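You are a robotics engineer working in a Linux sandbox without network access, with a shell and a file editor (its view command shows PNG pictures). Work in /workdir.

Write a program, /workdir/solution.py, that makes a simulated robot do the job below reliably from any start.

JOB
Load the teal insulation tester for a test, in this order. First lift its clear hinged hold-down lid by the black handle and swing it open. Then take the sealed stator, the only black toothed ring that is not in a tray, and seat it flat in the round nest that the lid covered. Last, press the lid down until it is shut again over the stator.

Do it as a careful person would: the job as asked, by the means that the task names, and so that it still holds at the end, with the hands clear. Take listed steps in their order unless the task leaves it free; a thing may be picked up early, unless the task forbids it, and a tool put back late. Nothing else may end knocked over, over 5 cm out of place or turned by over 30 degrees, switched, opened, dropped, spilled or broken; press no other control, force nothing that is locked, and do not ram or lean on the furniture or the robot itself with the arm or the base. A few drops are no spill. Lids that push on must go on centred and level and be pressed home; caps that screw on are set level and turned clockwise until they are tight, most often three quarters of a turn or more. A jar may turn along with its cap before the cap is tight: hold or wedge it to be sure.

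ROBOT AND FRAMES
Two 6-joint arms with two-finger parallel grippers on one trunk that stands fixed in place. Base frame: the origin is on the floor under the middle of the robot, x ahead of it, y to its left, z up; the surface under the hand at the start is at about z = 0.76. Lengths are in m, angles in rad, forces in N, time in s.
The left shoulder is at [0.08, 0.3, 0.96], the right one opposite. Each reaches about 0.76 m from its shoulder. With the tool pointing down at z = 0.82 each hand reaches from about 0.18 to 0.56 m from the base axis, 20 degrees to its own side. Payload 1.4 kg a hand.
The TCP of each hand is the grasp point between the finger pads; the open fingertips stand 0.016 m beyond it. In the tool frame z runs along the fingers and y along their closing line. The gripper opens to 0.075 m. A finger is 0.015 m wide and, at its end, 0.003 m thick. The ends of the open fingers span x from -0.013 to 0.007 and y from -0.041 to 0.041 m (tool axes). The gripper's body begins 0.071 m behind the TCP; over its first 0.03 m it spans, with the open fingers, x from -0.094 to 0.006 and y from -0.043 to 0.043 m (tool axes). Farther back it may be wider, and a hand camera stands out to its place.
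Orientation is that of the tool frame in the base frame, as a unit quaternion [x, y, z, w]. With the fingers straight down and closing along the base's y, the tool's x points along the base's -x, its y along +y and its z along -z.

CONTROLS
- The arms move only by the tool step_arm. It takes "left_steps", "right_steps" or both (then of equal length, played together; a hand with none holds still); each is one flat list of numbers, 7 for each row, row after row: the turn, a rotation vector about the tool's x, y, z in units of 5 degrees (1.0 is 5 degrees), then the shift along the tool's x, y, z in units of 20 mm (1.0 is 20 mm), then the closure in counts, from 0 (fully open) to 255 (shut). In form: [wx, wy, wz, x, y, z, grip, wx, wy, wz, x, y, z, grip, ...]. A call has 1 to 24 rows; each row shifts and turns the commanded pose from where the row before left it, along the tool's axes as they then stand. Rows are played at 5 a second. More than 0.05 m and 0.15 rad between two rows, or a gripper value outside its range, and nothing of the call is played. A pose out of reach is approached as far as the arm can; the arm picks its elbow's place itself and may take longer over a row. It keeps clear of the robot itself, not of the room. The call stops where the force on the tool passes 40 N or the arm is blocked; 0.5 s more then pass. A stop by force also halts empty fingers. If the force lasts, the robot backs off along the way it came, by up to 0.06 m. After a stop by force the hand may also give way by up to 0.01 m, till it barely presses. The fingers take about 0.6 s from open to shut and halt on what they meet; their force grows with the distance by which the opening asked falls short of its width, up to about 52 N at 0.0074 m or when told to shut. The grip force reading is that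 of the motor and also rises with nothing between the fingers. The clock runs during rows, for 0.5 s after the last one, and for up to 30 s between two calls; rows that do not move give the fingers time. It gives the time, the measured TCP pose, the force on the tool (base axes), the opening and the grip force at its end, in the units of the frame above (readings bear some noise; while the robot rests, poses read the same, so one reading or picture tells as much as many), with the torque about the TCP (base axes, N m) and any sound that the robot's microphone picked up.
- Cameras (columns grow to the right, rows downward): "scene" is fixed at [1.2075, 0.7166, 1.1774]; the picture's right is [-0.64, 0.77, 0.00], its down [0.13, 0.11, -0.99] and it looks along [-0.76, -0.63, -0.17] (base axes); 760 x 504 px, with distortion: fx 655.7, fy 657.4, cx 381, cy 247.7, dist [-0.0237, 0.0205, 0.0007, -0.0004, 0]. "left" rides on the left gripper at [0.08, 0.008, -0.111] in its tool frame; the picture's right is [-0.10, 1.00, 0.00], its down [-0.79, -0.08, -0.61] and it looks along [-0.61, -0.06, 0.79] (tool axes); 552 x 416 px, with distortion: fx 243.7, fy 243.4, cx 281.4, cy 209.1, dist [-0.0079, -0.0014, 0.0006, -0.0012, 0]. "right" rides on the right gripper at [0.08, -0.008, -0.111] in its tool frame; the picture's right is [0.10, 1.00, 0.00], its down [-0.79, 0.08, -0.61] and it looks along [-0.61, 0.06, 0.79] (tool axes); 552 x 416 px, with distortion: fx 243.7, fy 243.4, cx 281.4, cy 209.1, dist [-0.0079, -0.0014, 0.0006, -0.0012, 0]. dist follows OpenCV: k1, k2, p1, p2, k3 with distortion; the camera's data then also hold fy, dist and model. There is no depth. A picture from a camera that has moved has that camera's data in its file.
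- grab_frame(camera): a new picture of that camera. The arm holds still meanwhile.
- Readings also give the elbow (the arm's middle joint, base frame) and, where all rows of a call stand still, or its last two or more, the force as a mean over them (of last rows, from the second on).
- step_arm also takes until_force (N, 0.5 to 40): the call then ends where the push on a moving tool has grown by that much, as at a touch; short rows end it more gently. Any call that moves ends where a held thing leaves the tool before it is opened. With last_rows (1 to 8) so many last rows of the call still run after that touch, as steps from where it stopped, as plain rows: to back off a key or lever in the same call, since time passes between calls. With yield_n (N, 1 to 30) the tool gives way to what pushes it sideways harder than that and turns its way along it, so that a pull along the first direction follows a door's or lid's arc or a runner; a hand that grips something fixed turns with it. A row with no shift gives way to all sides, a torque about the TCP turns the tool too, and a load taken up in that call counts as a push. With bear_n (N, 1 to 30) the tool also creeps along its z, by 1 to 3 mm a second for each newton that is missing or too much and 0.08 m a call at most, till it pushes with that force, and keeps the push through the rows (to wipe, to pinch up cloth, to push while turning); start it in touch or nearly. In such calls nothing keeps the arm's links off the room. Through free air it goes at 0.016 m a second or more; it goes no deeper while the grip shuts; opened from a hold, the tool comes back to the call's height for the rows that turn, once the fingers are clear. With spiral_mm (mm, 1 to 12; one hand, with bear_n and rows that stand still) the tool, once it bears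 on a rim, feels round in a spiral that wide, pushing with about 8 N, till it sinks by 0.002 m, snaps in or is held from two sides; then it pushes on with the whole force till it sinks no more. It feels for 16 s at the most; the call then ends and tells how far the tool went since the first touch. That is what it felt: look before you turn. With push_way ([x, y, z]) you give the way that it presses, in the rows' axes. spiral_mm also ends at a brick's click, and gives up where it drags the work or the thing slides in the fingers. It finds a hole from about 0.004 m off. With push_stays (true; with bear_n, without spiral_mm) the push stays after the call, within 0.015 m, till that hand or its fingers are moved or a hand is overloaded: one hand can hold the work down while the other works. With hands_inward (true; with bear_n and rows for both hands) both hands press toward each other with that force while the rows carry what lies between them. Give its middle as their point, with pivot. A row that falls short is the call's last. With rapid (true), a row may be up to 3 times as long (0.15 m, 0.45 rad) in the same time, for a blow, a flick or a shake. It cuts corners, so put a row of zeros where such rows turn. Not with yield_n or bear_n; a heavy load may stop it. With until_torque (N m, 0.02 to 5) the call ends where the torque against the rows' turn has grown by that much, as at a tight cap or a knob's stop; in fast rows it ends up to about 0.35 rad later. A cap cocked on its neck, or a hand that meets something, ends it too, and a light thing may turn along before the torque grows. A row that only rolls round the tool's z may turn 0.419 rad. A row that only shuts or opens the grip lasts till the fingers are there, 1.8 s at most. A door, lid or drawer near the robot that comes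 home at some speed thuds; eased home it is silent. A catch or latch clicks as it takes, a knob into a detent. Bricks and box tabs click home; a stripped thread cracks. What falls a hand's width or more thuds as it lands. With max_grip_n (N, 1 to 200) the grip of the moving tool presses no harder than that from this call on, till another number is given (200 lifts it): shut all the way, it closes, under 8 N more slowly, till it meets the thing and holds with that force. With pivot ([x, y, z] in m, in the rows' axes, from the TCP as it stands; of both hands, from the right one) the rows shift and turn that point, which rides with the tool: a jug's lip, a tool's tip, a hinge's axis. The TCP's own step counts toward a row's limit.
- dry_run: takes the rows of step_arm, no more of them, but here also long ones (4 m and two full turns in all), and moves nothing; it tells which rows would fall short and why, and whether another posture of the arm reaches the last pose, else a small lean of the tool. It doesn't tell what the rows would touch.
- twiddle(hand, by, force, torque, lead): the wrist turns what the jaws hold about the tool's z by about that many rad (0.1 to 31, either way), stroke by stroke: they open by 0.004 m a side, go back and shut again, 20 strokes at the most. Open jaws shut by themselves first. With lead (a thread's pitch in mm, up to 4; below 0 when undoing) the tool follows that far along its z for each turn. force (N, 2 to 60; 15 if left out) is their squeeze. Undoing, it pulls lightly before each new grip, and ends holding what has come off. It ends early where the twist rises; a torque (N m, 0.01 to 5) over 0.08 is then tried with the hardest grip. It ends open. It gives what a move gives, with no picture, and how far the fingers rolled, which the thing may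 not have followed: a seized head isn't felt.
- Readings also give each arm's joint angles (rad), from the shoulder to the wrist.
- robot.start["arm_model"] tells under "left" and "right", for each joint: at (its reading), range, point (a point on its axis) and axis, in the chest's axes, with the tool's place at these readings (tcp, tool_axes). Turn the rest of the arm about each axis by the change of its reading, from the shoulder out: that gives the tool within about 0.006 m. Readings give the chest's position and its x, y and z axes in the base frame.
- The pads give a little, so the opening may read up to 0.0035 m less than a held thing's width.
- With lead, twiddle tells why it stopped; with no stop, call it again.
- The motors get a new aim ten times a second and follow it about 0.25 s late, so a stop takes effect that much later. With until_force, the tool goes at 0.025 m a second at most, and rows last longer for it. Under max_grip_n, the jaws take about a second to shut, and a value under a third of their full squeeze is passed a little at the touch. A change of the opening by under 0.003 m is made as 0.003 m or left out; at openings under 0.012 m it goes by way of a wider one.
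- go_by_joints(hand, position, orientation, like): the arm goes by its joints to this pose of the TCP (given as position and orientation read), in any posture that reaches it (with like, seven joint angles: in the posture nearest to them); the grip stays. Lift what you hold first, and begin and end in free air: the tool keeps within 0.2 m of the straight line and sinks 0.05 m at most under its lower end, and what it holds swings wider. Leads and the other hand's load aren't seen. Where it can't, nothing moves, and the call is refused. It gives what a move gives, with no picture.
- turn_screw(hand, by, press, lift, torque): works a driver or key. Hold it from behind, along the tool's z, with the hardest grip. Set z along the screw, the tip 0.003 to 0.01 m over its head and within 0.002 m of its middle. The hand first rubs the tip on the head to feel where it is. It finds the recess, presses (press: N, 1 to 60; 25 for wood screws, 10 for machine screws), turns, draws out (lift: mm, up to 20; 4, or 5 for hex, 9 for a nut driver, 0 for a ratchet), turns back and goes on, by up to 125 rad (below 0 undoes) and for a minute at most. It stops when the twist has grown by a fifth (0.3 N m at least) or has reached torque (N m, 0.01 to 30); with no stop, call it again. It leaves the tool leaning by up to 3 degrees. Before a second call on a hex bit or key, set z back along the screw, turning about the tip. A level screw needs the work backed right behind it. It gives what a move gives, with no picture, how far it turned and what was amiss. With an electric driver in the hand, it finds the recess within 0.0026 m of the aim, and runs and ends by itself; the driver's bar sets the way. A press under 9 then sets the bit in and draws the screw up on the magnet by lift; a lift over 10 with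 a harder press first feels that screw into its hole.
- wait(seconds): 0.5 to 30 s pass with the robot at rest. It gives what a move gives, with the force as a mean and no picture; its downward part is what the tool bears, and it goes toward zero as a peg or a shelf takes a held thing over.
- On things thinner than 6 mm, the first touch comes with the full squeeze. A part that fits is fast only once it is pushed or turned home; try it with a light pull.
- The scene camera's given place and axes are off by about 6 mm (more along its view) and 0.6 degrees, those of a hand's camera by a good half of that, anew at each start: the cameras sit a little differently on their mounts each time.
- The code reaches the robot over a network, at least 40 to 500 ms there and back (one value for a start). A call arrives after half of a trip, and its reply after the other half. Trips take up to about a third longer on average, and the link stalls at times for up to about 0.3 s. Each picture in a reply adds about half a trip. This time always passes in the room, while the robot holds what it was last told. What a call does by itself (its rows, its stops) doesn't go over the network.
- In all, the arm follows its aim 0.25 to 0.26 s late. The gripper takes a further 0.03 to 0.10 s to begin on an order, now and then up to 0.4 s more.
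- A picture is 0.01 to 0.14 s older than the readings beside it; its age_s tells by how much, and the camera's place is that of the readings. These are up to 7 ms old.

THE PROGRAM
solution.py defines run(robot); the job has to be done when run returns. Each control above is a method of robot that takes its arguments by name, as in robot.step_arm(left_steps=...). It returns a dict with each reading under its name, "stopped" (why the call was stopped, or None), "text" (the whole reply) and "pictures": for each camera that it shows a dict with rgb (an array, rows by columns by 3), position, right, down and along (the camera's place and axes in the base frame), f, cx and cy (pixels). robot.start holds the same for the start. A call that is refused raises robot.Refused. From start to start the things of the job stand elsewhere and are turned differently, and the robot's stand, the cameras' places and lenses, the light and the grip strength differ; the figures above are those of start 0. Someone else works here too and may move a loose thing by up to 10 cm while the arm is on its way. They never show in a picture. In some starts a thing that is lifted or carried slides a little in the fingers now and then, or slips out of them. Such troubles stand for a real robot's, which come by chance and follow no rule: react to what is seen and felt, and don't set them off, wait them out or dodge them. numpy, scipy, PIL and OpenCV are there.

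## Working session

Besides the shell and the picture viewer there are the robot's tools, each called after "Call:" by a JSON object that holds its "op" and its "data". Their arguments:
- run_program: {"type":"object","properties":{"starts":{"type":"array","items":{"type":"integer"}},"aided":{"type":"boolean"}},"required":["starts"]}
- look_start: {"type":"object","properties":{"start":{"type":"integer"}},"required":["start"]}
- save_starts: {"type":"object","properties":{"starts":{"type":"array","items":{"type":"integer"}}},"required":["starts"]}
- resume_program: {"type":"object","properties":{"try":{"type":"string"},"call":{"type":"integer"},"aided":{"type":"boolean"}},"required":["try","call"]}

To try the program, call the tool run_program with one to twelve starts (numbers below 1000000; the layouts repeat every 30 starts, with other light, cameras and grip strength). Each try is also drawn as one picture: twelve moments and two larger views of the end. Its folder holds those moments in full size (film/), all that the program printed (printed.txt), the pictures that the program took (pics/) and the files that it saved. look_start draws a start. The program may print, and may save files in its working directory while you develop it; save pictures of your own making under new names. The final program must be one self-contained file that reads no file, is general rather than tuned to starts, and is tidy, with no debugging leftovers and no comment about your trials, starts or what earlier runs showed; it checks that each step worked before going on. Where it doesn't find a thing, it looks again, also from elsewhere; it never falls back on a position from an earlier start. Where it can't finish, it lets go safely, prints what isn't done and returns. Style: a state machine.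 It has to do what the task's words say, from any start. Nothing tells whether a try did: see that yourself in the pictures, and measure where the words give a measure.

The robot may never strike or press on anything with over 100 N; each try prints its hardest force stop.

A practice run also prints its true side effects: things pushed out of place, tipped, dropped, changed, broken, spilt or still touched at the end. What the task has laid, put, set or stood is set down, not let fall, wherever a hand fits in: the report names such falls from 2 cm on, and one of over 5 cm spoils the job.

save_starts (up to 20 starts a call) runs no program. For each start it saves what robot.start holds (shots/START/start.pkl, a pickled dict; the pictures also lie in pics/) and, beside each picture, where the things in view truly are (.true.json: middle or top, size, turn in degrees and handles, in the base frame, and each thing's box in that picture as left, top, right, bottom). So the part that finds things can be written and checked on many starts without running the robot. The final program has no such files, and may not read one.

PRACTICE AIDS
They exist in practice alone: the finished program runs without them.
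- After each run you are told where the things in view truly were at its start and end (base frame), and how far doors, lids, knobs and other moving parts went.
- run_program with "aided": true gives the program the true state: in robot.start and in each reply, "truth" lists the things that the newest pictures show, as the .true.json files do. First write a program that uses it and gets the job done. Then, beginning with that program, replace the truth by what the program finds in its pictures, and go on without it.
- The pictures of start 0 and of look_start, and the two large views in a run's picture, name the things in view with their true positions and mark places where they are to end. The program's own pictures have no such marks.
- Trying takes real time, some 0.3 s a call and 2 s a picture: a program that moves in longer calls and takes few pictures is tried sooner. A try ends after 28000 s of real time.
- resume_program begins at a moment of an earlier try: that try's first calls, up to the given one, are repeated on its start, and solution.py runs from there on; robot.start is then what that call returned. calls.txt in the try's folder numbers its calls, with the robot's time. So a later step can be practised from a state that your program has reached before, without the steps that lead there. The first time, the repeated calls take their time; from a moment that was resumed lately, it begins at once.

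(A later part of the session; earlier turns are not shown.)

Call:
{"op": "run_program", "data": {"starts": [19,8,1], "aided": true}}

```text
start 19: the program ran to its end; ended at 268 s after 236 calls; force stops 1, the hardest at 40 N; side effects: none; picture: runs/010_start19/film.png
truly, at the start (base frame, m): tester lid middle [0.492, 0.115, 0.847], turned to -0.0 degrees (shut 0.0, open 95.0); sealed stator middle [0.258, 0.076, 0.773], turned -8.0 degrees; tester nest top [0.495, 0.115, 0.812], turned -90.0 degrees; marker pen middle [0.42, 0.285, 0.769], turned -8.0 degrees; drip pan middle [0.477, -0.34, 0.768], turned -88.0 degrees; nozzle cap middle [0.47, -0.4, 0.784], turned -90.0 degrees; ink pad middle [0.435, 0.415, 0.768], turned -90.0 degrees; pad of batch slips middle [0.275, 0.29, 0.764], turned -86.0 degrees; rag middle [0.28, -0.372, 0.769], its own corners [[0.2, -0.361, 0.761], [0.206, -0.447, 0.77], [0.368, -0.363, 0.766], [0.347, -0.309, 0.76]], 58% lying open; contact pad middle [0.495, 0.115, 0.837], slid to -0.0 (shut 0.0, open 0.003); rubber stamp middle [0.26, 0.44, 0.799], turned -86.0 degrees; insulation tester cord middle [0.633, 0.32, 0.769]; sealant tube middle [0.328, -0.535, 0.77], turned 122.0 degrees; test button middle [0.46, -0.03, 0.814], slid to -0.0 (shut 0.0, open 0.004); parts brush middle [0.67, -0.3, 0.777], turned -82.0 degrees; insulation tester middle [0.53, 0.06, 0.827], turned -90.0 degrees
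truly, at the end (base frame, m): tester lid middle [0.492, 0.115, 0.847], turned to -0.0 degrees (shut 0.0, open 95.0); sealed stator middle [0.496, 0.115, 0.825], turned 124.0 degrees; tester nest top [0.495, 0.115, 0.812], turned -90.0 degrees; sealant tube middle [0.328, -0.535, 0.77], turned 122.0 degrees; marker pen middle [0.42, 0.285, 0.769], turned -8.0 degrees; rag middle [0.28, -0.372, 0.769], its own corners [[0.2, -0.361, 0.761], [0.206, -0.447, 0.77], [0.368, -0.363, 0.766], [0.347, -0.309, 0.76]], 58% lying open; nozzle cap middle [0.47, -0.4, 0.784], turned -90.0 degrees; ink pad middle [0.435, 0.415, 0.768], turned -90.0 degrees; pad of batch slips middle [0.275, 0.29, 0.764], turned -86.0 degrees; rubber stamp middle [0.26, 0.44, 0.799], turned -86.0 degrees; drip pan middle [0.477, -0.34, 0.768], turned -88.0 degrees; contact pad middle [0.495, 0.115, 0.838], slid to 0.001 (shut 0.0, open 0.003); bare stator middle [0.29, -0.704, 0.802], turned -90.0 degrees; bare stator middle [0.398, -0.706, 0.774], turned -58.0 degrees; bare stator middle [0.288, -0.706, 0.774], turned -109.0 degrees; bare stator middle [0.51, -0.705, 0.802], turned 160.0 degrees
truly, parts that move: tester lid turns from 0 (shut) to 95 (open) degrees: -0 at the start, -0 to 95 on the way, -0 at the end; contact pad slides from 0 (shut) to 3 (open) mm: -0 at the start, -0 to 1 on the way, 1 at the end; test button slides from 0 (shut) to 4 (open) mm: -0 at the start, -0 to -0 on the way, -0 at the end; tester power switch turns from 0 (shut) to 50 (open) degrees: -0 at the start, -0 to -0 on the way, -0 at the end; solvent spray trigger turns from 0 (shut) to 20 (open) degrees: -0 at the start, -0 to -0 on the way, -0 at the end
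ad [-3.  -1.6 -1.5] w 0.033 0.1 F [-1 -1  5] 
take_handle:763  l t247 k0.0 pos [-76.9   2.8 906.5] err [-0.9  1.9 -1.1] [0.4 0.2 0.1] lead [ 0.9 -1.9  1.1] w 0.033 0.1 F [-6  1  2] 
   look#34 take_handle:764  LID -0.0 ST [  1.   0. 812.] yaw 34.0 tilt 0
      fit tester [18  0 23 46 19] [0.38 0.   0.7  0.81 0.9 ] [ -3.    8.3 821.9] tilt 0.7 yaw 358.7
      sight True error [  6.1 -22.3 -20.9] [6.  1.7 0.7]
      lid -0.5
take_handle:768  l t249 k1 pos [-61.2  -3.7 895.7] err [-1.6  0.6 -1.6] [0.  0.5 0.1] lead [ 2.5 -2.4  2.7] w 0.033 0.1 F [-4  1  2] 
take_handle:769  l t250 k1 pos [-34.1 -12.  881.9] err [ 0.9  0.  -0.1] [-0.2  0.2  0.2] lead [ 1.6 -2.5  2.7] w 0.033 0.0 F [-4  0  3] 
take_handle:771  opening 0 -> 0.0097 30.3 pos [-34.1 -12.  880.6] 
press_lid:1011   l t254 k0.9 pos [-34.2 -13.  880.8] err [ 0.8 -1.  -1.2] [ 0.3 -0.1 -0.4] lead [ 0.6 -1.3  4.8] w 0.0097 30.9 F [ 0  0 -2] 
press_lid:1014   l t255 k0.9 pos [-34.4 -12.2 878.7] err [ 0.6 -0.2  7.7] [-0.  -1.1 -0.5] lead [-0.1 -1.  -3.4] w 0.0097 30.7 F [-5  2  7] 
press_lid:1014   l t256 k0.9 pos [-34.4 -12.7 878.2] err [ 0.6 -0.7  7.2] [ 0.  -1.5 -0.6] lead [ -0.8  -0.2 -10.3] w 0.0097 30.9 F [-9  6 10] 
press_lid:1014   l t257 k0.9 pos [-35.  -13.4 878. ] err [ 0.  -1.4  7. ] [ 0.  -1.5 -0.6] lead [ -0.7   1.2 -16.4] w 0.0097 30.3 F [-13   7  11] 
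press_lid:1014   l t258 k0.9 pos [-34.4 -12.3 877.4] err [ 0.6 -0.3  6.4] [-0.  -1.5 -0.6] lead [ -1.3   1.3 -21.2] w 0.0097 31.2 F [-14   6  13] 
leave_handle:780 l t259 k0.0 pos [-34.6 -12.5 879.3] err [-0.2 -0.2  1.9] [ 0.1 -0.2 -0.6] lead [ 0.2  0.2 -1.9] w 0.0097 30.6 F [-7  2  3] 
leave_handle:781 opening 0.018 -> 0.0177 0.0 pos [-34.6 -12.2 878.2] 
leave_handle:782 l t261 k0.0 pos [-88.2   8.1 911.6] err [ 4.3  1.1 -0.9] [ 0.1 -0.2  0.1] lead [-4.3 -1.1  0.9] w 0.0177 0.2 F [ 5 -1 -2] 
== CHECK_SHUT
inspections:746  l t265 k0.0 pos [-148.9   35.4  959.9] err [ 1.1  0.4 -5.1] [-0.   0.6  0.2] lead [-1.1 -0.4  5.1] w 0.0177 0.2 F [ 2  0 -1] 
inspections:747  opening 0.075 -> 0.075 0.0 pos [-149.2   35.4  959.7] 
   look#35 inspections:748  LID -0.0 ST [  1.   0. 812.] yaw 34.0 tilt 0
      fit tester [17 19 43 70 31] [0.28 0.95 0.68 0.67 0.86] [  2.9  -6.6 802.6] tilt 0.7 yaw 1.0
      sight True error [  2.1 -13.7 -13.1] [ 6.2  1.  -0.2]
      lid 0.0
park:724         l t268 k0.0 pos [-122.8  226.6  974.3] err [ 0.4  1.5 -0.8] [ 0.4 -0.3  0.3] lead [-0.4 -1.5  0.8] w 0.075 0.0 F [-5 -2 -4] 
Done: the stator is seated and the lid is shut.

start 8: the program ran to its end; ended at 396 s after 313 calls; force stops 0; side effects: none; picture: runs/010_start8/film.png
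truly, at the start (base frame, m): tester lid middle [0.492, 0.015, 0.847], turned to -0.0 degrees (shut 0.0, open 95.0); sealed stator middle [0.254, -0.23, 0.773], turned 56.0 degrees; tester nest top [0.495, 0.015, 0.812], turned -90.0 degrees; ink pad middle [0.435, 0.315, 0.768], turned -90.0 degrees; marker pen middle [0.42, 0.185, 0.769], turned -8.0 degrees; rubber stamp middle [0.26, 0.34, 0.799], turned -86.0 degrees; test button middle [0.46, -0.13, 0.814], slid to -0.0 (shut 0.0, open 0.004); drip pan middle [0.477, -0.44, 0.768], turned -88.0 degrees; pad of batch slips middle [0.275, 0.19, 0.764], turned -86.0 degrees; nozzle cap middle [0.47, -0.5, 0.784], turned -90.0 degrees; rag middle [0.28, -0.472, 0.769], its own corners [[0.2, -0.461, 0.761], [0.206, -0.547, 0.77], [0.368, -0.463, 0.766], [0.347, -0.409, 0.76]], 58% lying open; tester power switch middle [0.508, -0.08, 0.822], turned to -0.0 degrees (shut 0.0, open 50.0); insulation tester cord middle [0.633, 0.22, 0.769]; contact pad middle [0.495, 0.015, 0.837], slid to -0.0 (shut 0.0, open 0.003); parts brush middle [0.67, -0.4, 0.777], turned -82.0 degrees; solvent spray middle [0.705, -0.265, 0.895], turned -82.0 degrees
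truly, at the end (base frame, m): tester lid middle [0.492, 0.015, 0.847], turned to -0.0 degrees (shut 0.0, open 95.0); sealed stator middle [0.495, 0.015, 0.825], turned 133.0 degrees; tester nest top [0.495, 0.015, 0.812], turned -90.0 degrees; rag middle [0.28, -0.472, 0.769], its own corners [[0.2, -0.461, 0.761], [0.206, -0.547, 0.77], [0.368, -0.463, 0.766], [0.347, -0.409, 0.76]], 58% lying open; nozzle cap middle [0.47, -0.5, 0.784], turned -90.0 degrees; grooved block middle [0.26, -0.508, 0.765], turned -63.0 degrees; rubber stamp middle [0.26, 0.34, 0.799], turned -86.0 degrees; drip pan middle [0.477, -0.44, 0.768], turned -88.0 degrees; ink pad middle [0.435, 0.315, 0.768], turned -90.0 degrees; marker pen middle [0.42, 0.185, 0.769], turned -8.0 degrees; pad of batch slips middle [0.275, 0.19, 0.764], turned -86.0 degrees; sealant tube middle [0.328, -0.635, 0.77], turned 122.0 degrees; insulation tester plug middle [0.66, 0.333, 0.835], turned 0.0 degrees; test button middle [0.46, -0.13, 0.814], slid to -0.0 (shut 0.0, open 0.004); contact pad middle [0.495, 0.015, 0.838], slid to 0.001 (shut 0.0, open 0.003); insulation tester cord middle [0.633, 0.22, 0.769]
truly, parts that move: tester lid turns from 0 (shut) to 95 (open) degrees: -0 at the start, -0 to 95 on the way, -0 at the end; test button slides from 0 (shut) to 4 (open) mm: -0 at the start, -0 to -0 on the way, -0 at the end; tester power switch turns from 0 (shut) to 50 (open) degrees: -0 at the start, -0 to -0 on the way, -0 at the end; contact pad slides from 0 (shut) to 3 (open) mm: -0 at the start, -0 to 1 on the way, 1 at the end; solvent spray trigger turns from 0 (shut) to 20 (open) degrees: -0 at the start, -0 to -0 on the way, -0 at the end
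 -0.9 -2.7] [-0.1  0.  -0.2] lead [-3.1 -0.1  1.2] w 0.0099 5.8 F [ 4 -2  0] 
press_lid:1011   l t376 k0.9 pos [-14.9 -12.8 918.7] err [-0.6 -0.8 -2.3] [ 0.   0.6 -0.4] lead [-2.1  0.7  3.4] w 0.0099 6.3 F [ 8 -5  0] 
press_lid:1011   l t377 k0.9 pos [-19.1 -12.5 914.2] err [ 0.5 -0.5  0.3] [ 0.2  0.1 -0.1] lead [-2.5  1.1  2.7] w 0.0099 6.7 F [ 6 -4  0] 
press_lid:1011   l t378 k0.9 pos [-23.5 -12.3 908.7] err [ 0.9 -0.3  2.3] [-0.2 -0.2 -0.1] lead [-3.2  1.3  0.2] w 0.0099 7.7 F [ 7 -5  0] 
press_lid:1011   l t379 k0.9 pos [-28.3 -12.4 901.9] err [ 0.3 -0.4  3.3] [-0.1 -0.5  0.1] lead [-3.2  1.5 -3.2] w 0.0099 6.2 F [ 6 -3  0] 
press_lid:1011   l t380 k0.9 pos [-32.1 -12.6 894.6] err [ 0.1 -0.6  4.2] [-0.3 -0.5  0.1] lead [-2.9  2.  -7. ] w 0.0099 5.9 F [ 1 -1  3] 
press_lid:1011   l t381 k0.9 pos [-36.  -11.3 880.1] err [-1.   0.7 -1.9] [-0.   0.4 -0.1] lead [-1.7  1.1 -4.4] w 0.0099 5.1 F [-2  2  4] 
press_lid:1014   l t382 k0.9 pos [-34.9 -12.3 878.2] err [ 0.1 -0.3  7.2] [-0.5 -0.8 -0. ] lead [ -1.6   1.2 -11.2] w 0.0099 4.7 F [-3  2  7] 
press_lid:1014   l t383 k0.9 pos [-33.6 -13.1 877. ] err [ 1.4 -1.1  6. ] [-0.8 -1.2  0.1] lead [ -2.9   2.2 -16. ] w 0.0099 4.0 F [-6  4  5] 
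press_lid:1014   l t384 k0.9 pos [-32.1 -12.8 876.6] err [ 2.9 -0.8  5.6] [-0.6 -1.2  0.2] lead [ -5.6   2.8 -20. ] w 0.0095 4.0 F [-4  3  1] 
press_lid:1014   l t385 k0.9 pos [-32.3 -13.5 876.3] err [ 2.7 -1.5  5.3] [-0.4 -1.   0.2] lead [ -7.8   4.  -23.3] w 0.0095 2.9 F [-3  3  3] 
leave_handle:780 l t386 k0.0 pos [-31.9 -13.5 877.1] err [0.4 0.  0.8] [ 0.  -0.3  0.1] lead [-0.4  0.  -0.8] w 0.0095 1.8 F [0 0 3] 
leave_handle:781 opening 0.018 -> 0.0182 0.1 pos [-31.6 -13.2 877.3] 
leave_handle:782 l t389 k0.0 pos [-86.7   3.7 911.4] err [ 3.1 -1.3 -0.3] [ 0.  -0.1 -0.2] lead [-3.1  1.3  0.3] w 0.0182 0.1 F [ 3 -2 -2] 
== CHECK_SHUT
inspections:746  l t393 k0.0 pos [-150.3   36.8  961.7] err [-0.3  1.8 -3.3] [-0.3  0.2  0.2] lead [ 0.3 -1.8  3.3] w 0.0182 0.1 F [ 0  1 -1] 
inspections:747  opening 0.075 -> 0.0749 0.1 pos [-150.5   36.2  963.5] 
   look#49 inspections:748  LID -0.0 ST [  0.   0. 812.] yaw 43.0 tilt 0
      fit tester [11 20 50 79 32] [0.18 1.   0.75 0.76 0.89] [ -1.   -6.9 813. ] tilt 0.2 yaw 359.1
      sight True error [ 7.4  4.2 -9. ] [ 0.8  1.7 -0.5]
      lid -0.5
park:724         l t396 k0.0 pos [-136.5  306.   973.2] err [-2.   0.7 -1.9] [ 0.4 -0.5  0.6] lead [ 2.  -0.7  1.9] w 0.0749 0.0 F [-3 -1 -4] 
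Done: the stator is seated and the lid is shut.

start 1: the program ran to its end; ended at 209 s after 148 calls; force stops 0; side effects: none; picture: runs/010_start1/film.png
truly, at the start (base frame, m): tester lid middle [0.592, 0.065, 0.847], turned to -0.0 degrees (shut 0.0, open 95.0); sealed stator middle [0.441, -0.191, 0.773], turned 125.0 degrees; tester nest top [0.595, 0.065, 0.812], turned -90.0 degrees; pad of batch slips middle [0.375, 0.24, 0.764], turned -86.0 degrees; rubber stamp middle [0.36, 0.39, 0.799], turned -86.0 degrees; rag middle [0.38, -0.422, 0.769], its own corners [[0.3, -0.411, 0.761], [0.306, -0.497, 0.77], [0.468, -0.413, 0.766], [0.447, -0.359, 0.76]], 58% lying open; ink pad middle [0.535, 0.365, 0.768], turned -90.0 degrees; marker pen middle [0.52, 0.235, 0.769], turned -8.0 degrees; grooved block middle [0.36, -0.458, 0.765], turned -63.0 degrees; drip pan middle [0.577, -0.39, 0.768], turned -88.0 degrees; nozzle cap middle [0.57, -0.45, 0.784], turned -90.0 degrees; test button middle [0.56, -0.08, 0.814], slid to -0.0 (shut 0.0, open 0.004); sealant tube middle [0.428, -0.585, 0.77], turned 122.0 degrees; contact pad middle [0.595, 0.065, 0.837], slid to -0.0 (shut 0.0, open 0.003); tester power switch middle [0.608, -0.03, 0.822], turned to -0.0 degrees (shut 0.0, open 50.0); insulation tester cord middle [0.733, 0.27, 0.769]
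truly, at the end (base frame, m): tester lid middle [0.599, 0.07, 0.847], turned to -0.0 degrees (shut 0.0, open 95.0); sealed stator middle [0.602, 0.071, 0.825], turned -174.0 degrees; tester nest top [0.603, 0.07, 0.812], turned -92.0 degrees; rubber stamp middle [0.36, 0.39, 0.799], turned -86.0 degrees; grooved block middle [0.36, -0.458, 0.765], turned -63.0 degrees; rag middle [0.38, -0.422, 0.769], its own corners [[0.3, -0.411, 0.761], [0.306, -0.497, 0.77], [0.468, -0.413, 0.766], [0.447, -0.359, 0.76]], 58% lying open; pad of batch slips middle [0.375, 0.24, 0.764], turned -86.0 degrees; sealant tube middle [0.428, -0.585, 0.77], turned 122.0 degrees; ink pad middle [0.535, 0.365, 0.768], turned -90.0 degrees; marker pen middle [0.52, 0.235, 0.769], turned -8.0 degrees; nozzle cap middle [0.57, -0.45, 0.784], turned -90.0 degrees; drip pan middle [0.577, -0.39, 0.768], turned -88.0 degrees; bare stator middle [0.39, -0.754, 0.802], turned -90.0 degrees; bare stator middle [0.388, -0.756, 0.774], turned -109.0 degrees; contact pad middle [0.603, 0.07, 0.838], slid to 0.001 (shut 0.0, open 0.003); bare stator middle [0.498, -0.756, 0.774], turned -58.0 degrees
truly, parts that move: tester lid turns from 0 (shut) to 95 (open) degrees: -0 at the start, -0 to 95 on the way, -0 at the end; test button slides from 0 (shut) to 4 (open) mm: -0 at the start, -0 to -0 on the way, -0 at the end; contact pad slides from 0 (shut) to 3 (open) mm: -0 at the start, -0 to 1 on the way, 1 at the end; tester power switch turns from 0 (shut) to 50 (open) degrees: -0 at the start, -0 to -0 on the way, -0 at the end; solvent spray trigger turns from 0 (shut) to 20 (open) degrees: -0 at the start, -0 to -0 on the way, -0 at the end
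2.  -6.4] w 0.0098 26.7 F [ 7 -1  5] 
press_lid:1011   l t184 k0.9 pos [-13.4 -11.2 926.6] err [-1.5  0.8  2.9] [-0.2  0.1 -0.5] lead [ 4.7 -2.7 -8.7] w 0.0098 27.2 F [4 1 6] 
press_lid:1011   l t186 k0.9 pos [-20.7 -11.3 918.4] err [-2.8  0.7  2.2] [ 0.1  0.1 -0.1] lead [  7.1  -3.2 -10. ] w 0.0098 26.8 F [0 2 6] 
press_lid:1011   l t187 k0.9 pos [-29.8 -10.8 902.8] err [-6.6  1.2 -5.5] [ 0.3  2.1 -0.5] lead [12.9 -4.1 -3.5] w 0.0098 27.1 F [-4  4  7] 
press_lid:1011   l t188 k0.9 pos [-37.1 -10.6 883.5] err [ -9.2   1.4 -16.4] [ 0.8  3.5 -0.4] lead [20.8 -5.1 13.2] w 0.0097 26.5 F [-3  4  6] 
press_lid:1011   l t189 k0.9 pos [-36.7 -10.9 883.2] err [-4.9  1.1 -7.9] [ 0.6  2.  -1. ] lead [23.6 -5.8 19.7] w 0.0097 26.4 F [-16  10   8] 
press_lid:1011   l t190 k0.9 pos [-33.6 -12.5 881.8] err [ 1.4 -0.5 -0.2] [ 0.3 -0.3 -0.1] lead [19.9 -4.7 18. ] w 0.009 23.4 F [-14   9   9] 
press_lid:1014   l t192 k0.9 pos [-32.  -13.5 880.8] err [ 3.  -1.5  9.8] [-0.5 -2.3 -0. ] lead [15.  -2.8  6.4] w 0.0087 21.0 F [-14   8   9] 
press_lid:1014   l t193 k0.9 pos [-32.2 -13.4 880.4] err [ 2.8 -1.4  9.4] [-0.5 -2.3 -0. ] lead [10.7 -1.2 -3.7] w 0.0087 20.9 F [-15   8   8] 
press_lid:1014   l t194 k0.9 pos [-32.2 -13.7 880.1] err [ 2.8 -1.7  9.1] [-0.4 -1.9 -0.1] lead [  6.9   0.6 -12.4] w 0.0087 21.5 F [-13   9   7] 
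press_lid:1014   l t196 k0.9 pos [-32.2 -13.6 879.5] err [ 2.8 -1.6  8.5] [-0.6 -1.5 -0.2] lead [  3.5   2.1 -19.6] w 0.0087 21.3 F [-16   9   8] 
leave_handle:780 l t197 k0.0 pos [-32.4 -13.8 881.4] err [-0.2 -0.2  1.9] [-0.1 -0.2 -0.5] lead [ 0.2  0.2 -1.9] w 0.0085 20.7 F [-1  0  2] 
leave_handle:781 opening 0.018 -> 0.0176 0.0 pos [-32.  -13.4 881.3] 
leave_handle:782 l t200 k0.0 pos [-88.1   5.3 912.8] err [ 2.2 -0.2 -2.4] [0. 0. 0.] lead [-2.2  0.2  2.4] w 0.0176 0.1 F [ 5 -2 -3] 
== CHECK_SHUT
inspections:746  l t204 k0.0 pos [-151.4   36.1  957.3] err [-1.4  1.1 -7.7] [ 0.1  1.  -0. ] lead [ 1.4 -1.1  7.7] w 0.0176 0.0 F [ 1  1 -1] 
inspections:747  opening 0.075 -> 0.075 0.1 pos [-151.3   36.3  958.2] 
   look#19 inspections:748  NESTMOVED [8. 5. 0.] LID -0.0 ST [ -1.   1. 812.] yaw 6.0 tilt 0
      fit tester [ 8 20 49 64 35] [0.13 1.   0.64 0.63 0.97] [  0.6  -0.7 814.6] tilt 1.2 yaw 359.4
      sight True error [ -4.3 -15.6 -10.2] [2.  2.  2.2]
      lid -0.5
park:724         l t208 k0.0 pos [-232.6  264.3  975. ] err [-1.3 -2.2  0.1] [ 0.3 -0.1  0.2] lead [ 1.3  2.2 -0.1] w 0.075 0.0 F [-6 -2 -3] 
Done: the stator is seated and the lid is shut.
```

```bash
cd /workdir; ls; ls dev runs; wc -l dev/p_*.py; cat dev/p_base.py
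```

```text
__pycache__
dev
pics
runs
shots
solution.py
start0
dev:
Vs.pkl
cam0.py
e1.py
e2.py
e3.py
e4.py
kin.py
ld.py
lib0.py
lib1.py
mk.sh
mont.py
p_arm.py
p_base.py
p_dev.py
p_job.py
p_vis.py
res.pkl
t1.py
t2.py
t3.py
t4.py
t5.py
t6.py
t7.py
t8.py
vis0.py
vis1.py
zoom.py

runs:
002_start1
004_start6
005_start28
006_start17
007_start17
008_start17
009_start17
010_start1
010_start19
010_start8
  106 dev/p_arm.py
  141 dev/p_base.py
   56 dev/p_dev.py
  445 dev/p_job.py
  329 dev/p_vis.py
 1077 total
"""Load the insulation tester: open its lid, seat the stator in the nest, shut the lid.

The joints are soft and their readings are off, so every contact is preceded by a picture
from the hand's own camera. Edge models of the fingers, the tester and the stator are fitted
to these pictures; the arms are then steered in a closed loop on the corrected readings.

Places are in metres and angles in degrees. The work frame has its origin on the floor
under the nest, x towards the back of the tester, y to the left and z up.
"""
from collections import Counter, namedtuple
from enum import Enum, auto

import cv2
import numpy as np
from scipy.spatial.transform import Rotation

X, Y, Z = np.eye(3)

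# The tester.
TABLE, DECK, SEAT = 0.76, 0.81, 0.812
CASE = ((-0.085, -0.19, 0.764), (0.155, 0.08, DECK))
HOUSING = ((0.095, -0.19, DECK), (0.155, 0.08, 0.895))
EDGE_RADIUS = 0.005
NEST_RADIUS = 0.0478
DISPLAY = ((0.094, -0.175, 0.821), (0.094, -0.0665, 0.867))
BUTTON, BUTTON_RADIUS = np.array([-0.035, -0.145, 0.818]), 0.0115

# The lid. Its points are given by their distance along it from the hinge and over it.
HINGE = np.array([0.072, 0.0, 0.85])
HANDLE, HANDLE_RADIUS, HANDLE_POST = (0.107, 0.032), 0.005, 0.034
PAD, PAD_RADIUS = (0.072, -0.014), 0.022
LID_RIM, LID_EDGE = (0.125, -0.033), (0.13, 0.002)
LID_STOP = 95

# The stator, with the origin in the middle of its underside.
STATOR_HEIGHT, TOOTH_PITCH = 0.026, 45
SHOE_INNER, SHOE_OUTER, SHOE_ANGLE = 0.0367, 0.039, 15.5
STEEL_RADIUS, STEEL_ANGLE, STEEL_LOW, STEEL_HIGH = 0.040, 12.8, 0.006, 0.020
BORE_RADIUS = 0.014

# The gripper.
FULL_OPENING = 0.075
CAMERA_PLACE, CAMERA_PITCH, CAMERA_YAW = (0.0804, 0.008, -0.1113), 37.74, 5.6
MAX_LEAD = 0.07       # how far a command may run ahead of the soft arm
WRIST_ERROR = 8       # a smaller turn of the tester can't be told from the wrist's own error
MIN_WALL = 0.018      # the fingers are at least this far apart when they hold the stator

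# How the stator is carried: low along a lane in front of the tester, then just over the nest's pin.
LANE, OVER_TABLE, OVER_PIN, NEST_AZIMUTH = -0.155, 0.787, 0.85, -8


# ---------------------------------------------------------------- geometry

def unit(v):
    return v / (np.linalg.norm(v, axis=-1, keepdims=True) + 1e-12)


def rotation(vector):
    return Rotation.from_rotvec(vector).as_matrix()


def rotation_vector(matrix):
    return Rotation.from_matrix(matrix).as_rotvec()


def turn(axis, degrees):
    return rotation(np.radians(degrees) * axis)


def bearing(v):
    return np.degrees(np.arctan2(v[1], v[0]))


def leaning(azimuth, tilt):
    """Tool axes with the fingers tilted from straight down towards an azimuth, closing level."""
    return turn(Z, azimuth) @ turn(Y, 180 - tilt)


class Pose:
    """A place p with axes R."""

    def __init__(self, p=(0, 0, 0), R=np.eye(3)):
        self.p, self.R = np.array(p, float), np.array(R, float)

    def __matmul__(self, other):
        return Pose(self.carry(other.p), self.R @ other.R)

    def inverse(self):
        return Pose(-self.R.T @ self.p, self.R.T)

    def carry(self, points):
        return np.asarray(points) @ self.R.T + self.p

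    def shifted(self, shift):
        return Pose(self.p + shift, self.R)

    def advanced(self, distance):
        return self.shifted(distance * self.R[:, 2])

    @property
    def tilt(self):
        return np.degrees(np.arccos(np.clip(self.R[2, 2], -1, 1)))


def lid_point(angle, along, over, y=0.0):
    along, over, y = np.broadcast_arrays(along, over, y)
    return HINGE + np.stack([-along, y, over], -1) @ turn(Y, angle).T


class Chain:
    """The kinematics of one arm, to tell how comfortably it reaches a pose."""

    def __init__(self, model, chest):
        joints = [i for i, axis in enumerate(model["axis"]) if any(axis)]
        self.axes = unit(np.array(model["axis"], float)[joints]) @ chest.R.T
        self.points = chest.carry(np.array(model["point"])[joints])
        self.low, self.high = (np.array(model["range"])[joints] - np.array(model["at"])[joints, None]).T
        self.tool = chest @ Pose(model["tcp"], Rotation.from_matrix(np.transpose(model["tool_axes"])).as_matrix())
        self.shoulder = self.points[0]

    def forward(self, angles):
        link, points, axes = Pose(), [], []
        for point, axis, R in zip(self.points, self.axes, rotation(self.axes * angles[:, None])):
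            points.append(link.carry(point))
            axes.append(link.R @ axis)
            link = link @ Pose(point - R @ point, R)
        return link @ self.tool, np.array(points), np.array(axes)

    def slack(self, goal):
        """Radians left to the nearest joint limit or to a stretched elbow; negative if out of reach."""
        angles = np.zeros(len(self.axes))
        for _ in range(30):
            tool, points, axes = self.forward(angles)
            error = np.r_[goal.p - tool.p, 0.2 * rotation_vector(goal.R @ tool.R.T)]
            if np.linalg.norm(error) < 5e-4:
                bend = np.arccos(unit(points[2] - points[1]) @ unit(points[3] - points[2]))
                return min(np.min(angles - self.low), np.min(self.high - angles), bend - 0.25)
            J = np.c_[np.cross(axes, tool.p - points), 0.2 * axes].T
            step = np.linalg.solve(J.T @ J + 2e-4 * np.eye(len(angles)), J.T @ error)
            angles = np.clip(angles + step / max(1, np.abs(step).max() / 0.5), self.low, self.high)
        return -1.0
```

```bash
cd /workdir/dev; cat p_vis.py
```

```text
# ---------------------------------------------------------------- edge models

# Points on an outline. It parts the two named colours or, without names, dark from bright.
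Edges = namedtuple("Edges", "points normals tangents inner outer", defaults=(None, None))
Fit = namedtuple("Fit", "pose matched shares")


def joined(pieces, inner=None, outer=None):
    """Edges from pieces of (points, normals, tangents, whether they are seen)."""
    parts = []
    for points, normals, tangents, seen in pieces:
        seen = np.broadcast_to(seen, len(points))
        parts.append([np.broadcast_to(a, points.shape)[seen] for a in (points, normals, tangents)])
    return Edges(*(np.vstack(a) for a in zip(*parts)), inner, outer)


def spokes(degrees):
    """Level unit vectors at these angles, and the tangents that go with them."""
    angles = np.radians(np.atleast_1d(degrees))
    radial = np.c_[np.cos(angles), np.sin(angles), 0 * angles]
    return radial, np.cross(Z, radial)


def circle(centre, radius, count):
    radial, tangent = spokes(np.arange(count) * 360 / count)
    return centre + radius * radial, radial, tangent, True


def box_outline(box, eye):
    """The silhouette of a box with rounded edges."""
    low, high = np.array(box)
    for k, count in enumerate((30, 34, 6)):
        i, j, axis = (k + 1) % 3, (k + 2) % 3, np.eye(3)[k]
        for side_i, side_j in ((-1, -1), (-1, 1), (1, -1), (1, 1)):
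            core = np.zeros(3)
            core[[i, j]] = ((low + high) / 2)[[i, j]] + ((high - low) / 2 - EDGE_RADIUS)[[i, j]] * (side_i, side_j)
            normal = unit(np.cross(axis, eye - core))
            normal *= np.sign(normal[i] * side_i)
            if normal[j] * side_j > 0:
                along = np.linspace(low[k] + 0.008, high[k] - 0.008, count)
                yield core + EDGE_RADIUS * normal + along[:, None] * axis, normal, axis


def tester_edges(eye):
    button = circle(BUTTON, BUTTON_RADIUS, 20)
    button[0][button[1] @ (eye - BUTTON) > 0, 2] = DECK
    case = [(p, n, t, p[:, 0] < HOUSING[0][0] - EDGE_RADIUS) for p, n, t in box_outline(CASE, eye)]
    housing = [(p, n, t, p[:, 2] > DECK + 0.01) for p, n, t in box_outline(HOUSING, eye)]
    (x, right, low), (_, left, high) = DISPLAY
    display = [(np.linspace((x, right + 0.004, z), (x, left - 0.012, z), 14), n, Y, True) for z, n in ((low, -Z), (high, Z))]
    display.append((np.linspace((x, right, low + 0.004), (x, right, high - 0.004), 8), -Y, Z, True))
    return [joined([circle(SEAT * Z, NEST_RADIUS, 60)], "tan", "teal"), joined([button], "green", "teal"),
            joined(case, "teal", "other"), joined(housing, "teal", "other"), joined(display)]


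def stator_edges(eye):
    """The outline of the pole shoes, the rim of the bore and the shoes' steel faces."""

    def on_shoes(radius, angles, heights):
        teeth, angles, heights = np.meshgrid(np.arange(0, 360, TOOTH_PITCH), angles, heights)
        radial, tangent = spokes((teeth + angles).ravel())
        points = radius * radial + heights.reshape(-1, 1) * Z
        sight = unit(eye - points)
        return points, radial, tangent, (sight * radial).sum(1), (sight * tangent).sum(1)

    p, r, t, facing, _ = on_shoes(SHOE_OUTER, np.linspace(-11, 11, 6), STATOR_HEIGHT)
    shoes = [(p, r + Z, t, facing < -0.05)]
    p, r, t, facing, _ = on_shoes(SHOE_OUTER, np.linspace(-11, 11, 6), 0)
    shoes.append((p, r - Z, t, facing > 0.05))
    steel = []
    for side, height in ((-1, STEEL_LOW), (1, STEEL_HIGH)):
        p, r, t, facing, flank = on_shoes(SHOE_OUTER, side * SHOE_ANGLE, np.linspace(0.004, 0.022, 5))
        clear = (facing < 0) & (p[:, 2] > 0.016) | (abs(facing) < 0.3)
        shoes.append((p, r + side * t, Z, clear & (facing * side * flank < 0)))
        p, r, t, facing, flank = on_shoes(SHOE_INNER, side * SHOE_ANGLE, (0.0175, 0.022))
        shoes.append((p, side * t - r, Z, (facing < 0) & (side * flank < 0)))
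        p, r, t, facing, _ = on_shoes(STEEL_RADIUS, side * STEEL_ANGLE, np.linspace(0.009, 0.017, 4))
        steel.append((p, -side * t, Z, facing > 0.35))
        p, r, t, facing, _ = on_shoes(STEEL_RADIUS, np.linspace(-8, 8, 5), height)
        steel.append((p, -side * Z, t, facing > 0.35))
    return [joined(shoes), joined([circle(STEEL_HIGH * Z, BORE_RADIUS, 32)]), joined(steel)]


def finger_edges(eye):
    """The outline of the fully open fingers in the tool frame."""
    z, x = np.arange(0.013, -0.035, -0.003), np.arange(-0.004, -0.04, -0.003)
    thickness = np.interp(z, (-0.035, -0.02, -0.006, 0.004, 0.013), (0.0174, 0.0108, 0.0063, 0.0049, 0.0032))
    knots = (-0.04, -0.01, -0.004)
    lines = ((np.c_[0 * z + 0.005, thickness, z], Y),
             (np.c_[x, np.interp(x, knots, (5e-4, -2e-4, 4e-4)), np.interp(x, knots, (-0.03, 0.01, 0.016))], -Y),
             (np.array([[0.0043, 0.0012, 0.016], [0.0043, 0.002, 0.016]]), X + Z))
    pieces = []
    for mirror in ((1, 1, 1), (1, -1, 1)):
        for line, normal in lines:
            points = (line + FULL_OPENING / 2 * Y) * mirror
            pieces.append((points, normal * mirror, unit(np.gradient(points, axis=0)), True))
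    return [joined(pieces, "dark", "light")]


def finger_blocks(opening):
    """Convex blocks in the tool frame that cover the fingers and the gripper's body."""
    a = opening / 2
    tip = [(0.005, a, 0.016), (0.005, a + 0.003, 0.016), (-0.004, a, 0.016), (-0.01, a, 0.01)]
    waist = [(0.005, a, -0.006), (0.005, a + 0.0064, -0.006), (-0.022, a, -0.006)]
    root = [(0.005, a + 0.022, -0.043), (0.005, a + 0.027, -0.058), (-0.06, a, -0.058)]
    body = [(0.005, a + 0.03, -0.054), (0.005, 0, -0.054), (0.005, 0, -0.11), (0.005, 0.06, -0.11)]
    return [np.array(block) * (1, side, 1) for block in (tip + waist, waist + root, body) for side in (1, -1)]


# ---------------------------------------------------------------- pictures

def sample(image, pixels):
    flat = np.asarray(pixels, np.float32).reshape(-1, 1, 2)
    image = np.asarray(image, np.float32)
    values = [cv2.remap(image, flat[i:i + 30000], None, cv2.INTER_LINEAR) for i in range(0, len(flat), 30000)]
    return np.concatenate(values or [image[:0]]).reshape(pixels.shape[:-1] + image.shape[2:])


class View:
    """A picture of a hand camera. Its colours are taken relative to the grey of the gripper."""

    def __init__(self, picture, tool, mount, opening):
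        self.picture, self.camera = picture, tool @ mount
        image = picture["rgb"].astype(np.float32) + 2
        rows, columns = image.shape[:2]
        grey = image[int(rows * 0.89):int(rows * 0.985), int(columns * 0.4):int(columns * 0.62)].mean((0, 1))
        image *= grey[1] / grey
        self.image = cv2.GaussianBlur(image, (0, 0), 0.7)
        self.shade = np.log(self.image.mean(2) / grey[1])
        soft = cv2.GaussianBlur(image, (0, 0), 1.3)
        red, blue = np.log(soft[..., 0] / soft[..., 1]), np.log(soft[..., 2] / soft[..., 1])
        light = soft.mean(2) / grey[1]
        teal = (red < -0.06) & (blue > -0.07) & (blue < 0.25) & (light > 0.6)
        self.colours = dict(teal=teal, other=~teal & (light > 0.8), dark=light < 1.7, light=light >= 1.7,
                            tan=(red > 0.05) & (red < 0.25) & (blue < -0.14) & (light > 1.0),
                            green=(red < -0.28) & (blue < -0.15) & (light > 0.8),
                            copper=(red > 0.13) & (red < 0.62) & (red + 0.5 * blue > 0.1) & (blue < 0.05))
        self.free = np.ones((rows, columns), np.uint8)
        for block in finger_blocks(opening) if opening is not None else ():
            self.hide(tool.carry(block))

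    def hide(self, points):
        """Ignore what lies behind a convex body."""
        hull = cv2.convexHull(np.round(self.project(points)).astype(np.int32))
        cv2.fillConvexPoly(self.free, hull, 0)
        cv2.polylines(self.free, [hull], True, 0, 4)

    def project(self, points):
        picture = self.picture
        local = (np.asarray(points) - self.camera.p) @ self.camera.R
        depth = np.maximum(local[..., 2], 1e-3)
        x, y = np.clip(local[..., 0] / depth, -9, 9), np.clip(local[..., 1] / depth, -9, 9)
        k1, k2, p1, p2, k3 = picture["dist"]
        r2 = np.minimum(x * x + y * y, 4)
        gain = 1 + r2 * (k1 + r2 * (k2 + r2 * k3))
        return np.stack([picture["cx"] + picture["f"] * (x * gain + 2 * p1 * x * y + p2 * (r2 + 2 * x * x)),
                         picture["cy"] + picture["fy"] * (y * gain + 2 * p2 * x * y + p1 * (r2 + 2 * y * y))], -1)

    def on_level(self, pixel, height):
        """About where a pixel's ray meets a level, or None."""
        picture = self.picture
        ray = self.camera.R @ ((pixel[0] - picture["cx"]) / picture["f"], (pixel[1] - picture["cy"]) / picture["fy"], 1)
        return self.camera.p + ray * (height - self.camera.p[2]) / ray[2] if ray[2] < -0.15 else None

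    def has(self, colour, points):
        return sample(self.colours[colour] * self.free, self.project(points))

    def across(self, points, normals, tangents):
        """The pixels of edge points, and the directions in the picture that point outward."""
        pixels = self.project(points)
        outward = unit(self.project(points + 1e-4 * tangents) - pixels)[..., ::-1] * (1, -1)
        return pixels, outward * np.sign(((self.project(points + 1e-4 * normals) - pixels) * outward).sum(-1))[..., None]

    def contrast(self, pixels, outward, gap):
        """How much darker it is just inside edge points than just outside."""
        pair = np.stack([pixels - gap * outward, pixels + gap * outward])
        inside, outside = sample(self.shade, pair)
        return np.clip(outside - inside, -0.5, 0.5) * (sample(self.free, pair).min(0) > 0.99)

    def trace(self, edges, pose, reach):
        """Search across a model's edges for those of the picture, up to reach pixels away."""
        pixels, outward = self.across(pose.carry(edges.points), edges.normals @ pose.R.T, edges.tangents @ pose.R.T)
        offsets = np.arange(-reach, reach + 0.1, 0.5)
        line = pixels[:, None] + np.arange(-reach - 4, reach + 4.1, 0.5)[:, None] * outward[:, None]

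        def at(values, offset):
            return values[:, int(8 + 2 * offset):][:, :len(offsets)]

        free = sample(self.free, line) > 0.99
        if edges.inner:
            colour = sample(self.image, line)
            inner, outer = (free & (sample(self.colours[name], line) > 0.5) for name in (edges.inner, edges.outer))
            step = ((at(colour, 0.5) - at(colour, -0.5)) * unit(at(colour, 2.5) - at(colour, -2.5))).sum(2)
            valid = (at(inner, -2.5) | at(inner, -4)) & (at(outer, 2.5) | at(outer, 4)) & (step > 1)
        else:
            grey = sample(self.image.mean(2), line)
            step = at(grey, 0.5) - at(grey, -0.5)
            valid = at(free, -1) & at(free, 1) & (step > 1 + 0.07 * at(grey, 0))
        rows = np.arange(len(pixels))
        best = np.clip((step * valid * np.exp(-0.5 * (offsets / reach) ** 2)).argmax(1), 1, len(offsets) - 2)
        before, peak, after = step[rows, best - 1], step[rows, best], step[rows, best + 1]
        found = valid[rows, best] & (peak >= before) & (peak >= after)
        offset = offsets[best] + 0.25 * (before - after) / np.minimum(before - 2 * peak + after, -1e-6)
        return (pixels + offset[:, None] * outward)[found], outward[found], edges.points[found], at(free, 0)[:, 2 * reach].sum()

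    def fit(self, model, guess, pivot, metres, degrees, reaches):
        """Move a model from a guess, good to about so many metres and degrees, onto the picture's edges."""

        def placed(change):
            R = rotation(change[3:])
            return Pose(pivot + change[:3] + R @ (guess.p - pivot), R @ guess.R)

        def misses(change):
            return ((self.project(placed(change).carry(points)) - pixels) * outward).sum(1)

        change, prior = np.zeros(6), np.diag(np.repeat((metres, np.radians(degrees)), 3) ** -2)
        for reach in reaches:
            pose = placed(change)
            traces = [self.trace(edges, pose, reach) for edges in model(pose.inverse().carry(self.camera.p))]
            pixels, outward, points = (np.vstack([trace[i] for trace in traces]) for i in range(3))
            scale = max(0.7, reach / 4)
            for _ in range(5):
                miss = misses(change)
                J = np.stack([(misses(change + 1e-5 * e) - miss) / 1e-5 for e in np.eye(6)], 1)
                weighted = J.T * 0.5 / (scale ** 2 + miss ** 2)
                change = change - np.linalg.solve(weighted @ J + prior, weighted @ miss + prior @ change)
        parts = np.split(abs(misses(change)) < 1, np.cumsum([len(trace[0]) for trace in traces])[:-1])
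        matched = np.array([part.sum() for part in parts])
        return Fit(placed(change), matched, matched / np.maximum([trace[3] for trace in traces], 12))


def camera_mount(picture, side):
    """Where a camera really sits on its gripper, from the open fingers in its picture."""
    axes = turn(Z, side * CAMERA_YAW) @ turn(Y, -CAMERA_PITCH) @ turn(Z, 90)
    nominal = Pose(np.multiply(CAMERA_PLACE, (1, side, 1)), axes)
    fit = View(picture, Pose(), nominal, None).fit(finger_edges, Pose(), nominal.p, 0.004, 0.23, (16, 16, 8, 4, 3, 3))
    return fit.pose.inverse() @ nominal if fit.shares[0] > 0.3 else nominal


def fit_tester(view, guess, pivot, metres=0.008, degrees=3.5):
    fit = view.fit(tester_edges, guess, pivot, metres, degrees, (25, 25, 12, 6, 3, 3))
    return fit.pose if fit.matched.sum() > 60 and (fit.matched > 14).sum() >= 2 else None


def search_tester(view):
    """The tester's pose, from a green button on a teal deck with a tan nest."""
    deck = np.stack(np.meshgrid(np.linspace(-0.075, 0.06, 6), np.linspace(-0.18, 0.07, 11), DECK), -1).reshape(-1, 3)
    deck = deck[np.hypot(deck[:, 0], deck[:, 1]) > NEST_RADIUS]
    nest = circle(SEAT * Z, 0.036, 16)[0]
    _, _, stats, centres = cv2.connectedComponentsWithStats(view.colours["green"] * view.free)
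    guesses = []
    for pixel in centres[1:][stats[1:, cv2.CC_STAT_AREA] > 12]:
        button = view.on_level(pixel, BUTTON[2] - 0.002)
        for yaw in range(-50, 51, 5) if button is not None else ():
            guess = Pose((button - turn(Z, yaw) @ BUTTON) * (1, 1, 0), turn(Z, yaw))
            guesses.append((view.has("teal", guess.carry(deck)).mean() + 0.3 * view.has("tan", guess.carry(nest)).mean(), guess))
    score, guess = max(guesses, key=lambda g: g[0], default=(0, None))
    if score < 0.35:
        return None
    pose = fit_tester(view, guess, guess.carry(SEAT * Z), 0.03, 5)
    return pose and fit_tester(view, pose, pose.carry(SEAT * Z))


def lid_angle(view):
    """The lid's angle, from its black handle and its copper pad; None unless both are seen."""
    disc = circle(0 * Z, 0.65 * PAD_RADIUS, 16)[0]
    along_bar, up_posts = np.linspace(-0.022, 0.022, 15), np.tile(np.linspace(0.008, 0.02, 3), 2)
    readings = []
    for angle in np.arange(-4, LID_STOP + 4, 0.5):
        cores = np.vstack([lid_point(angle, *HANDLE, along_bar),
                           lid_point(angle, HANDLE[0], up_posts, np.repeat((-HANDLE_POST, HANDLE_POST), 3))])
        tangents = np.repeat([Y, turn(Y, angle) @ Z], (len(along_bar), len(up_posts)), 0)
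        normals = unit(np.cross(tangents, view.camera.p - cores))
        handle = sum(view.contrast(*view.across(cores + HANDLE_RADIUS * n, n, tangents), 1.5).mean() for n in (normals, -normals))
        pad = view.has("copper", lid_point(angle, PAD[0] + disc[:, 0], PAD[1], disc[:, 1])).mean()
        readings.append((handle + 0.5 * min(pad, 0.4), handle, pad, angle))
    _, handle, pad, angle = max(readings)
    return angle if handle > 0.15 and pad > 0.15 else None


def fit_stator(view, guess, metres=0.004, degrees=2.5):
    fit = view.fit(stator_edges, guess, guess.carry(STATOR_HEIGHT / 2 * Z), metres, degrees, (8, 6, 4, 3, 2))
    return fit.pose if fit.shares[0] > 0.35 and fit.shares[1] > 0.4 and fit.matched.sum() > 50 else None


def locate_stator(view, place, scope=0.012):
    """The pose of a stator that lies flat about here, at any turn."""
    steps = np.arange(-scope, scope + 1e-6, 0.002)
    places = place + np.stack(np.meshgrid(steps, steps, 0), -1).reshape(-1, 3)
    guesses = []
    for yaw in range(0, TOOTH_PITCH, 5):
        R = turn(Z, yaw)
        points, normals, tangents = (np.vstack(a) @ R.T for a in list(zip(*stator_edges((view.camera.p - place) @ R)))[:3])
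        outward = view.across(place + points, normals, tangents)[1]
        scores = view.contrast(view.project(places[:, None] + points), outward, 2).mean(1)
        guesses.append((scores.max(), Pose(places[scores.argmax()], R)))
    return fit_stator(view, max(guesses, key=lambda g: g[0])[1])


def on_case(places, margin):
    low, high = np.array(CASE)[:, :2]
    return ((places[..., :2] > low - margin) & (places[..., :2] < high + margin)).all(-1)


def search_stator(view):
    """The stator that lies by itself near the tester, or on its deck."""
    cell = 0.004
    xs, ys = np.arange(-0.52, 0.25, cell), np.arange(-0.55, 0.4, cell)
    radii = np.hypot(*np.mgrid[-16:17, -16:17]) * cell
    disc, ring = ((mask / mask.sum()).astype(np.float32) for mask in (radii < 0.036, (radii > 0.05) & (radii < 0.064)))
    patches = []
    for level in (TABLE, DECK):
        places = np.stack(np.meshgrid(xs, ys, level), -1)[:, :, 0]
        pixels = view.project(places + STATOR_HEIGHT / 2 * Z)
        seen = sample(view.free, pixels)
        shade = seen * sample(view.shade + 0.5 * view.colours["teal"], pixels)
        (disc_seen, disc_shade), (ring_seen, ring_shade) = ([cv2.filter2D(a, -1, k) for a in (seen, shade)] for k in (disc, ring))
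        contrast = ring_shade / (ring_seen + 1e-6) - disc_shade / (disc_seen + 1e-6)
        contrast *= (disc_seen > 0.6) & (ring_seen > 0.3) & (on_case(places, 0.02 if level == TABLE else 0.01) == (level == DECK))
        peaks = (contrast == cv2.dilate(contrast, np.ones((15, 15)))) & (contrast > 0.25)
        patches += zip(contrast[peaks], places[peaks])
    found = [locate_stator(view, place, 0.016) for _, place in sorted(patches, key=lambda patch: -patch[0])[:5]]
    found = [pose for pose in found if pose]
    for pose in found:
        if not any(0.05 < np.linalg.norm(other.p - pose.p) < 0.14 for other in found):
            return pose
    return None
```

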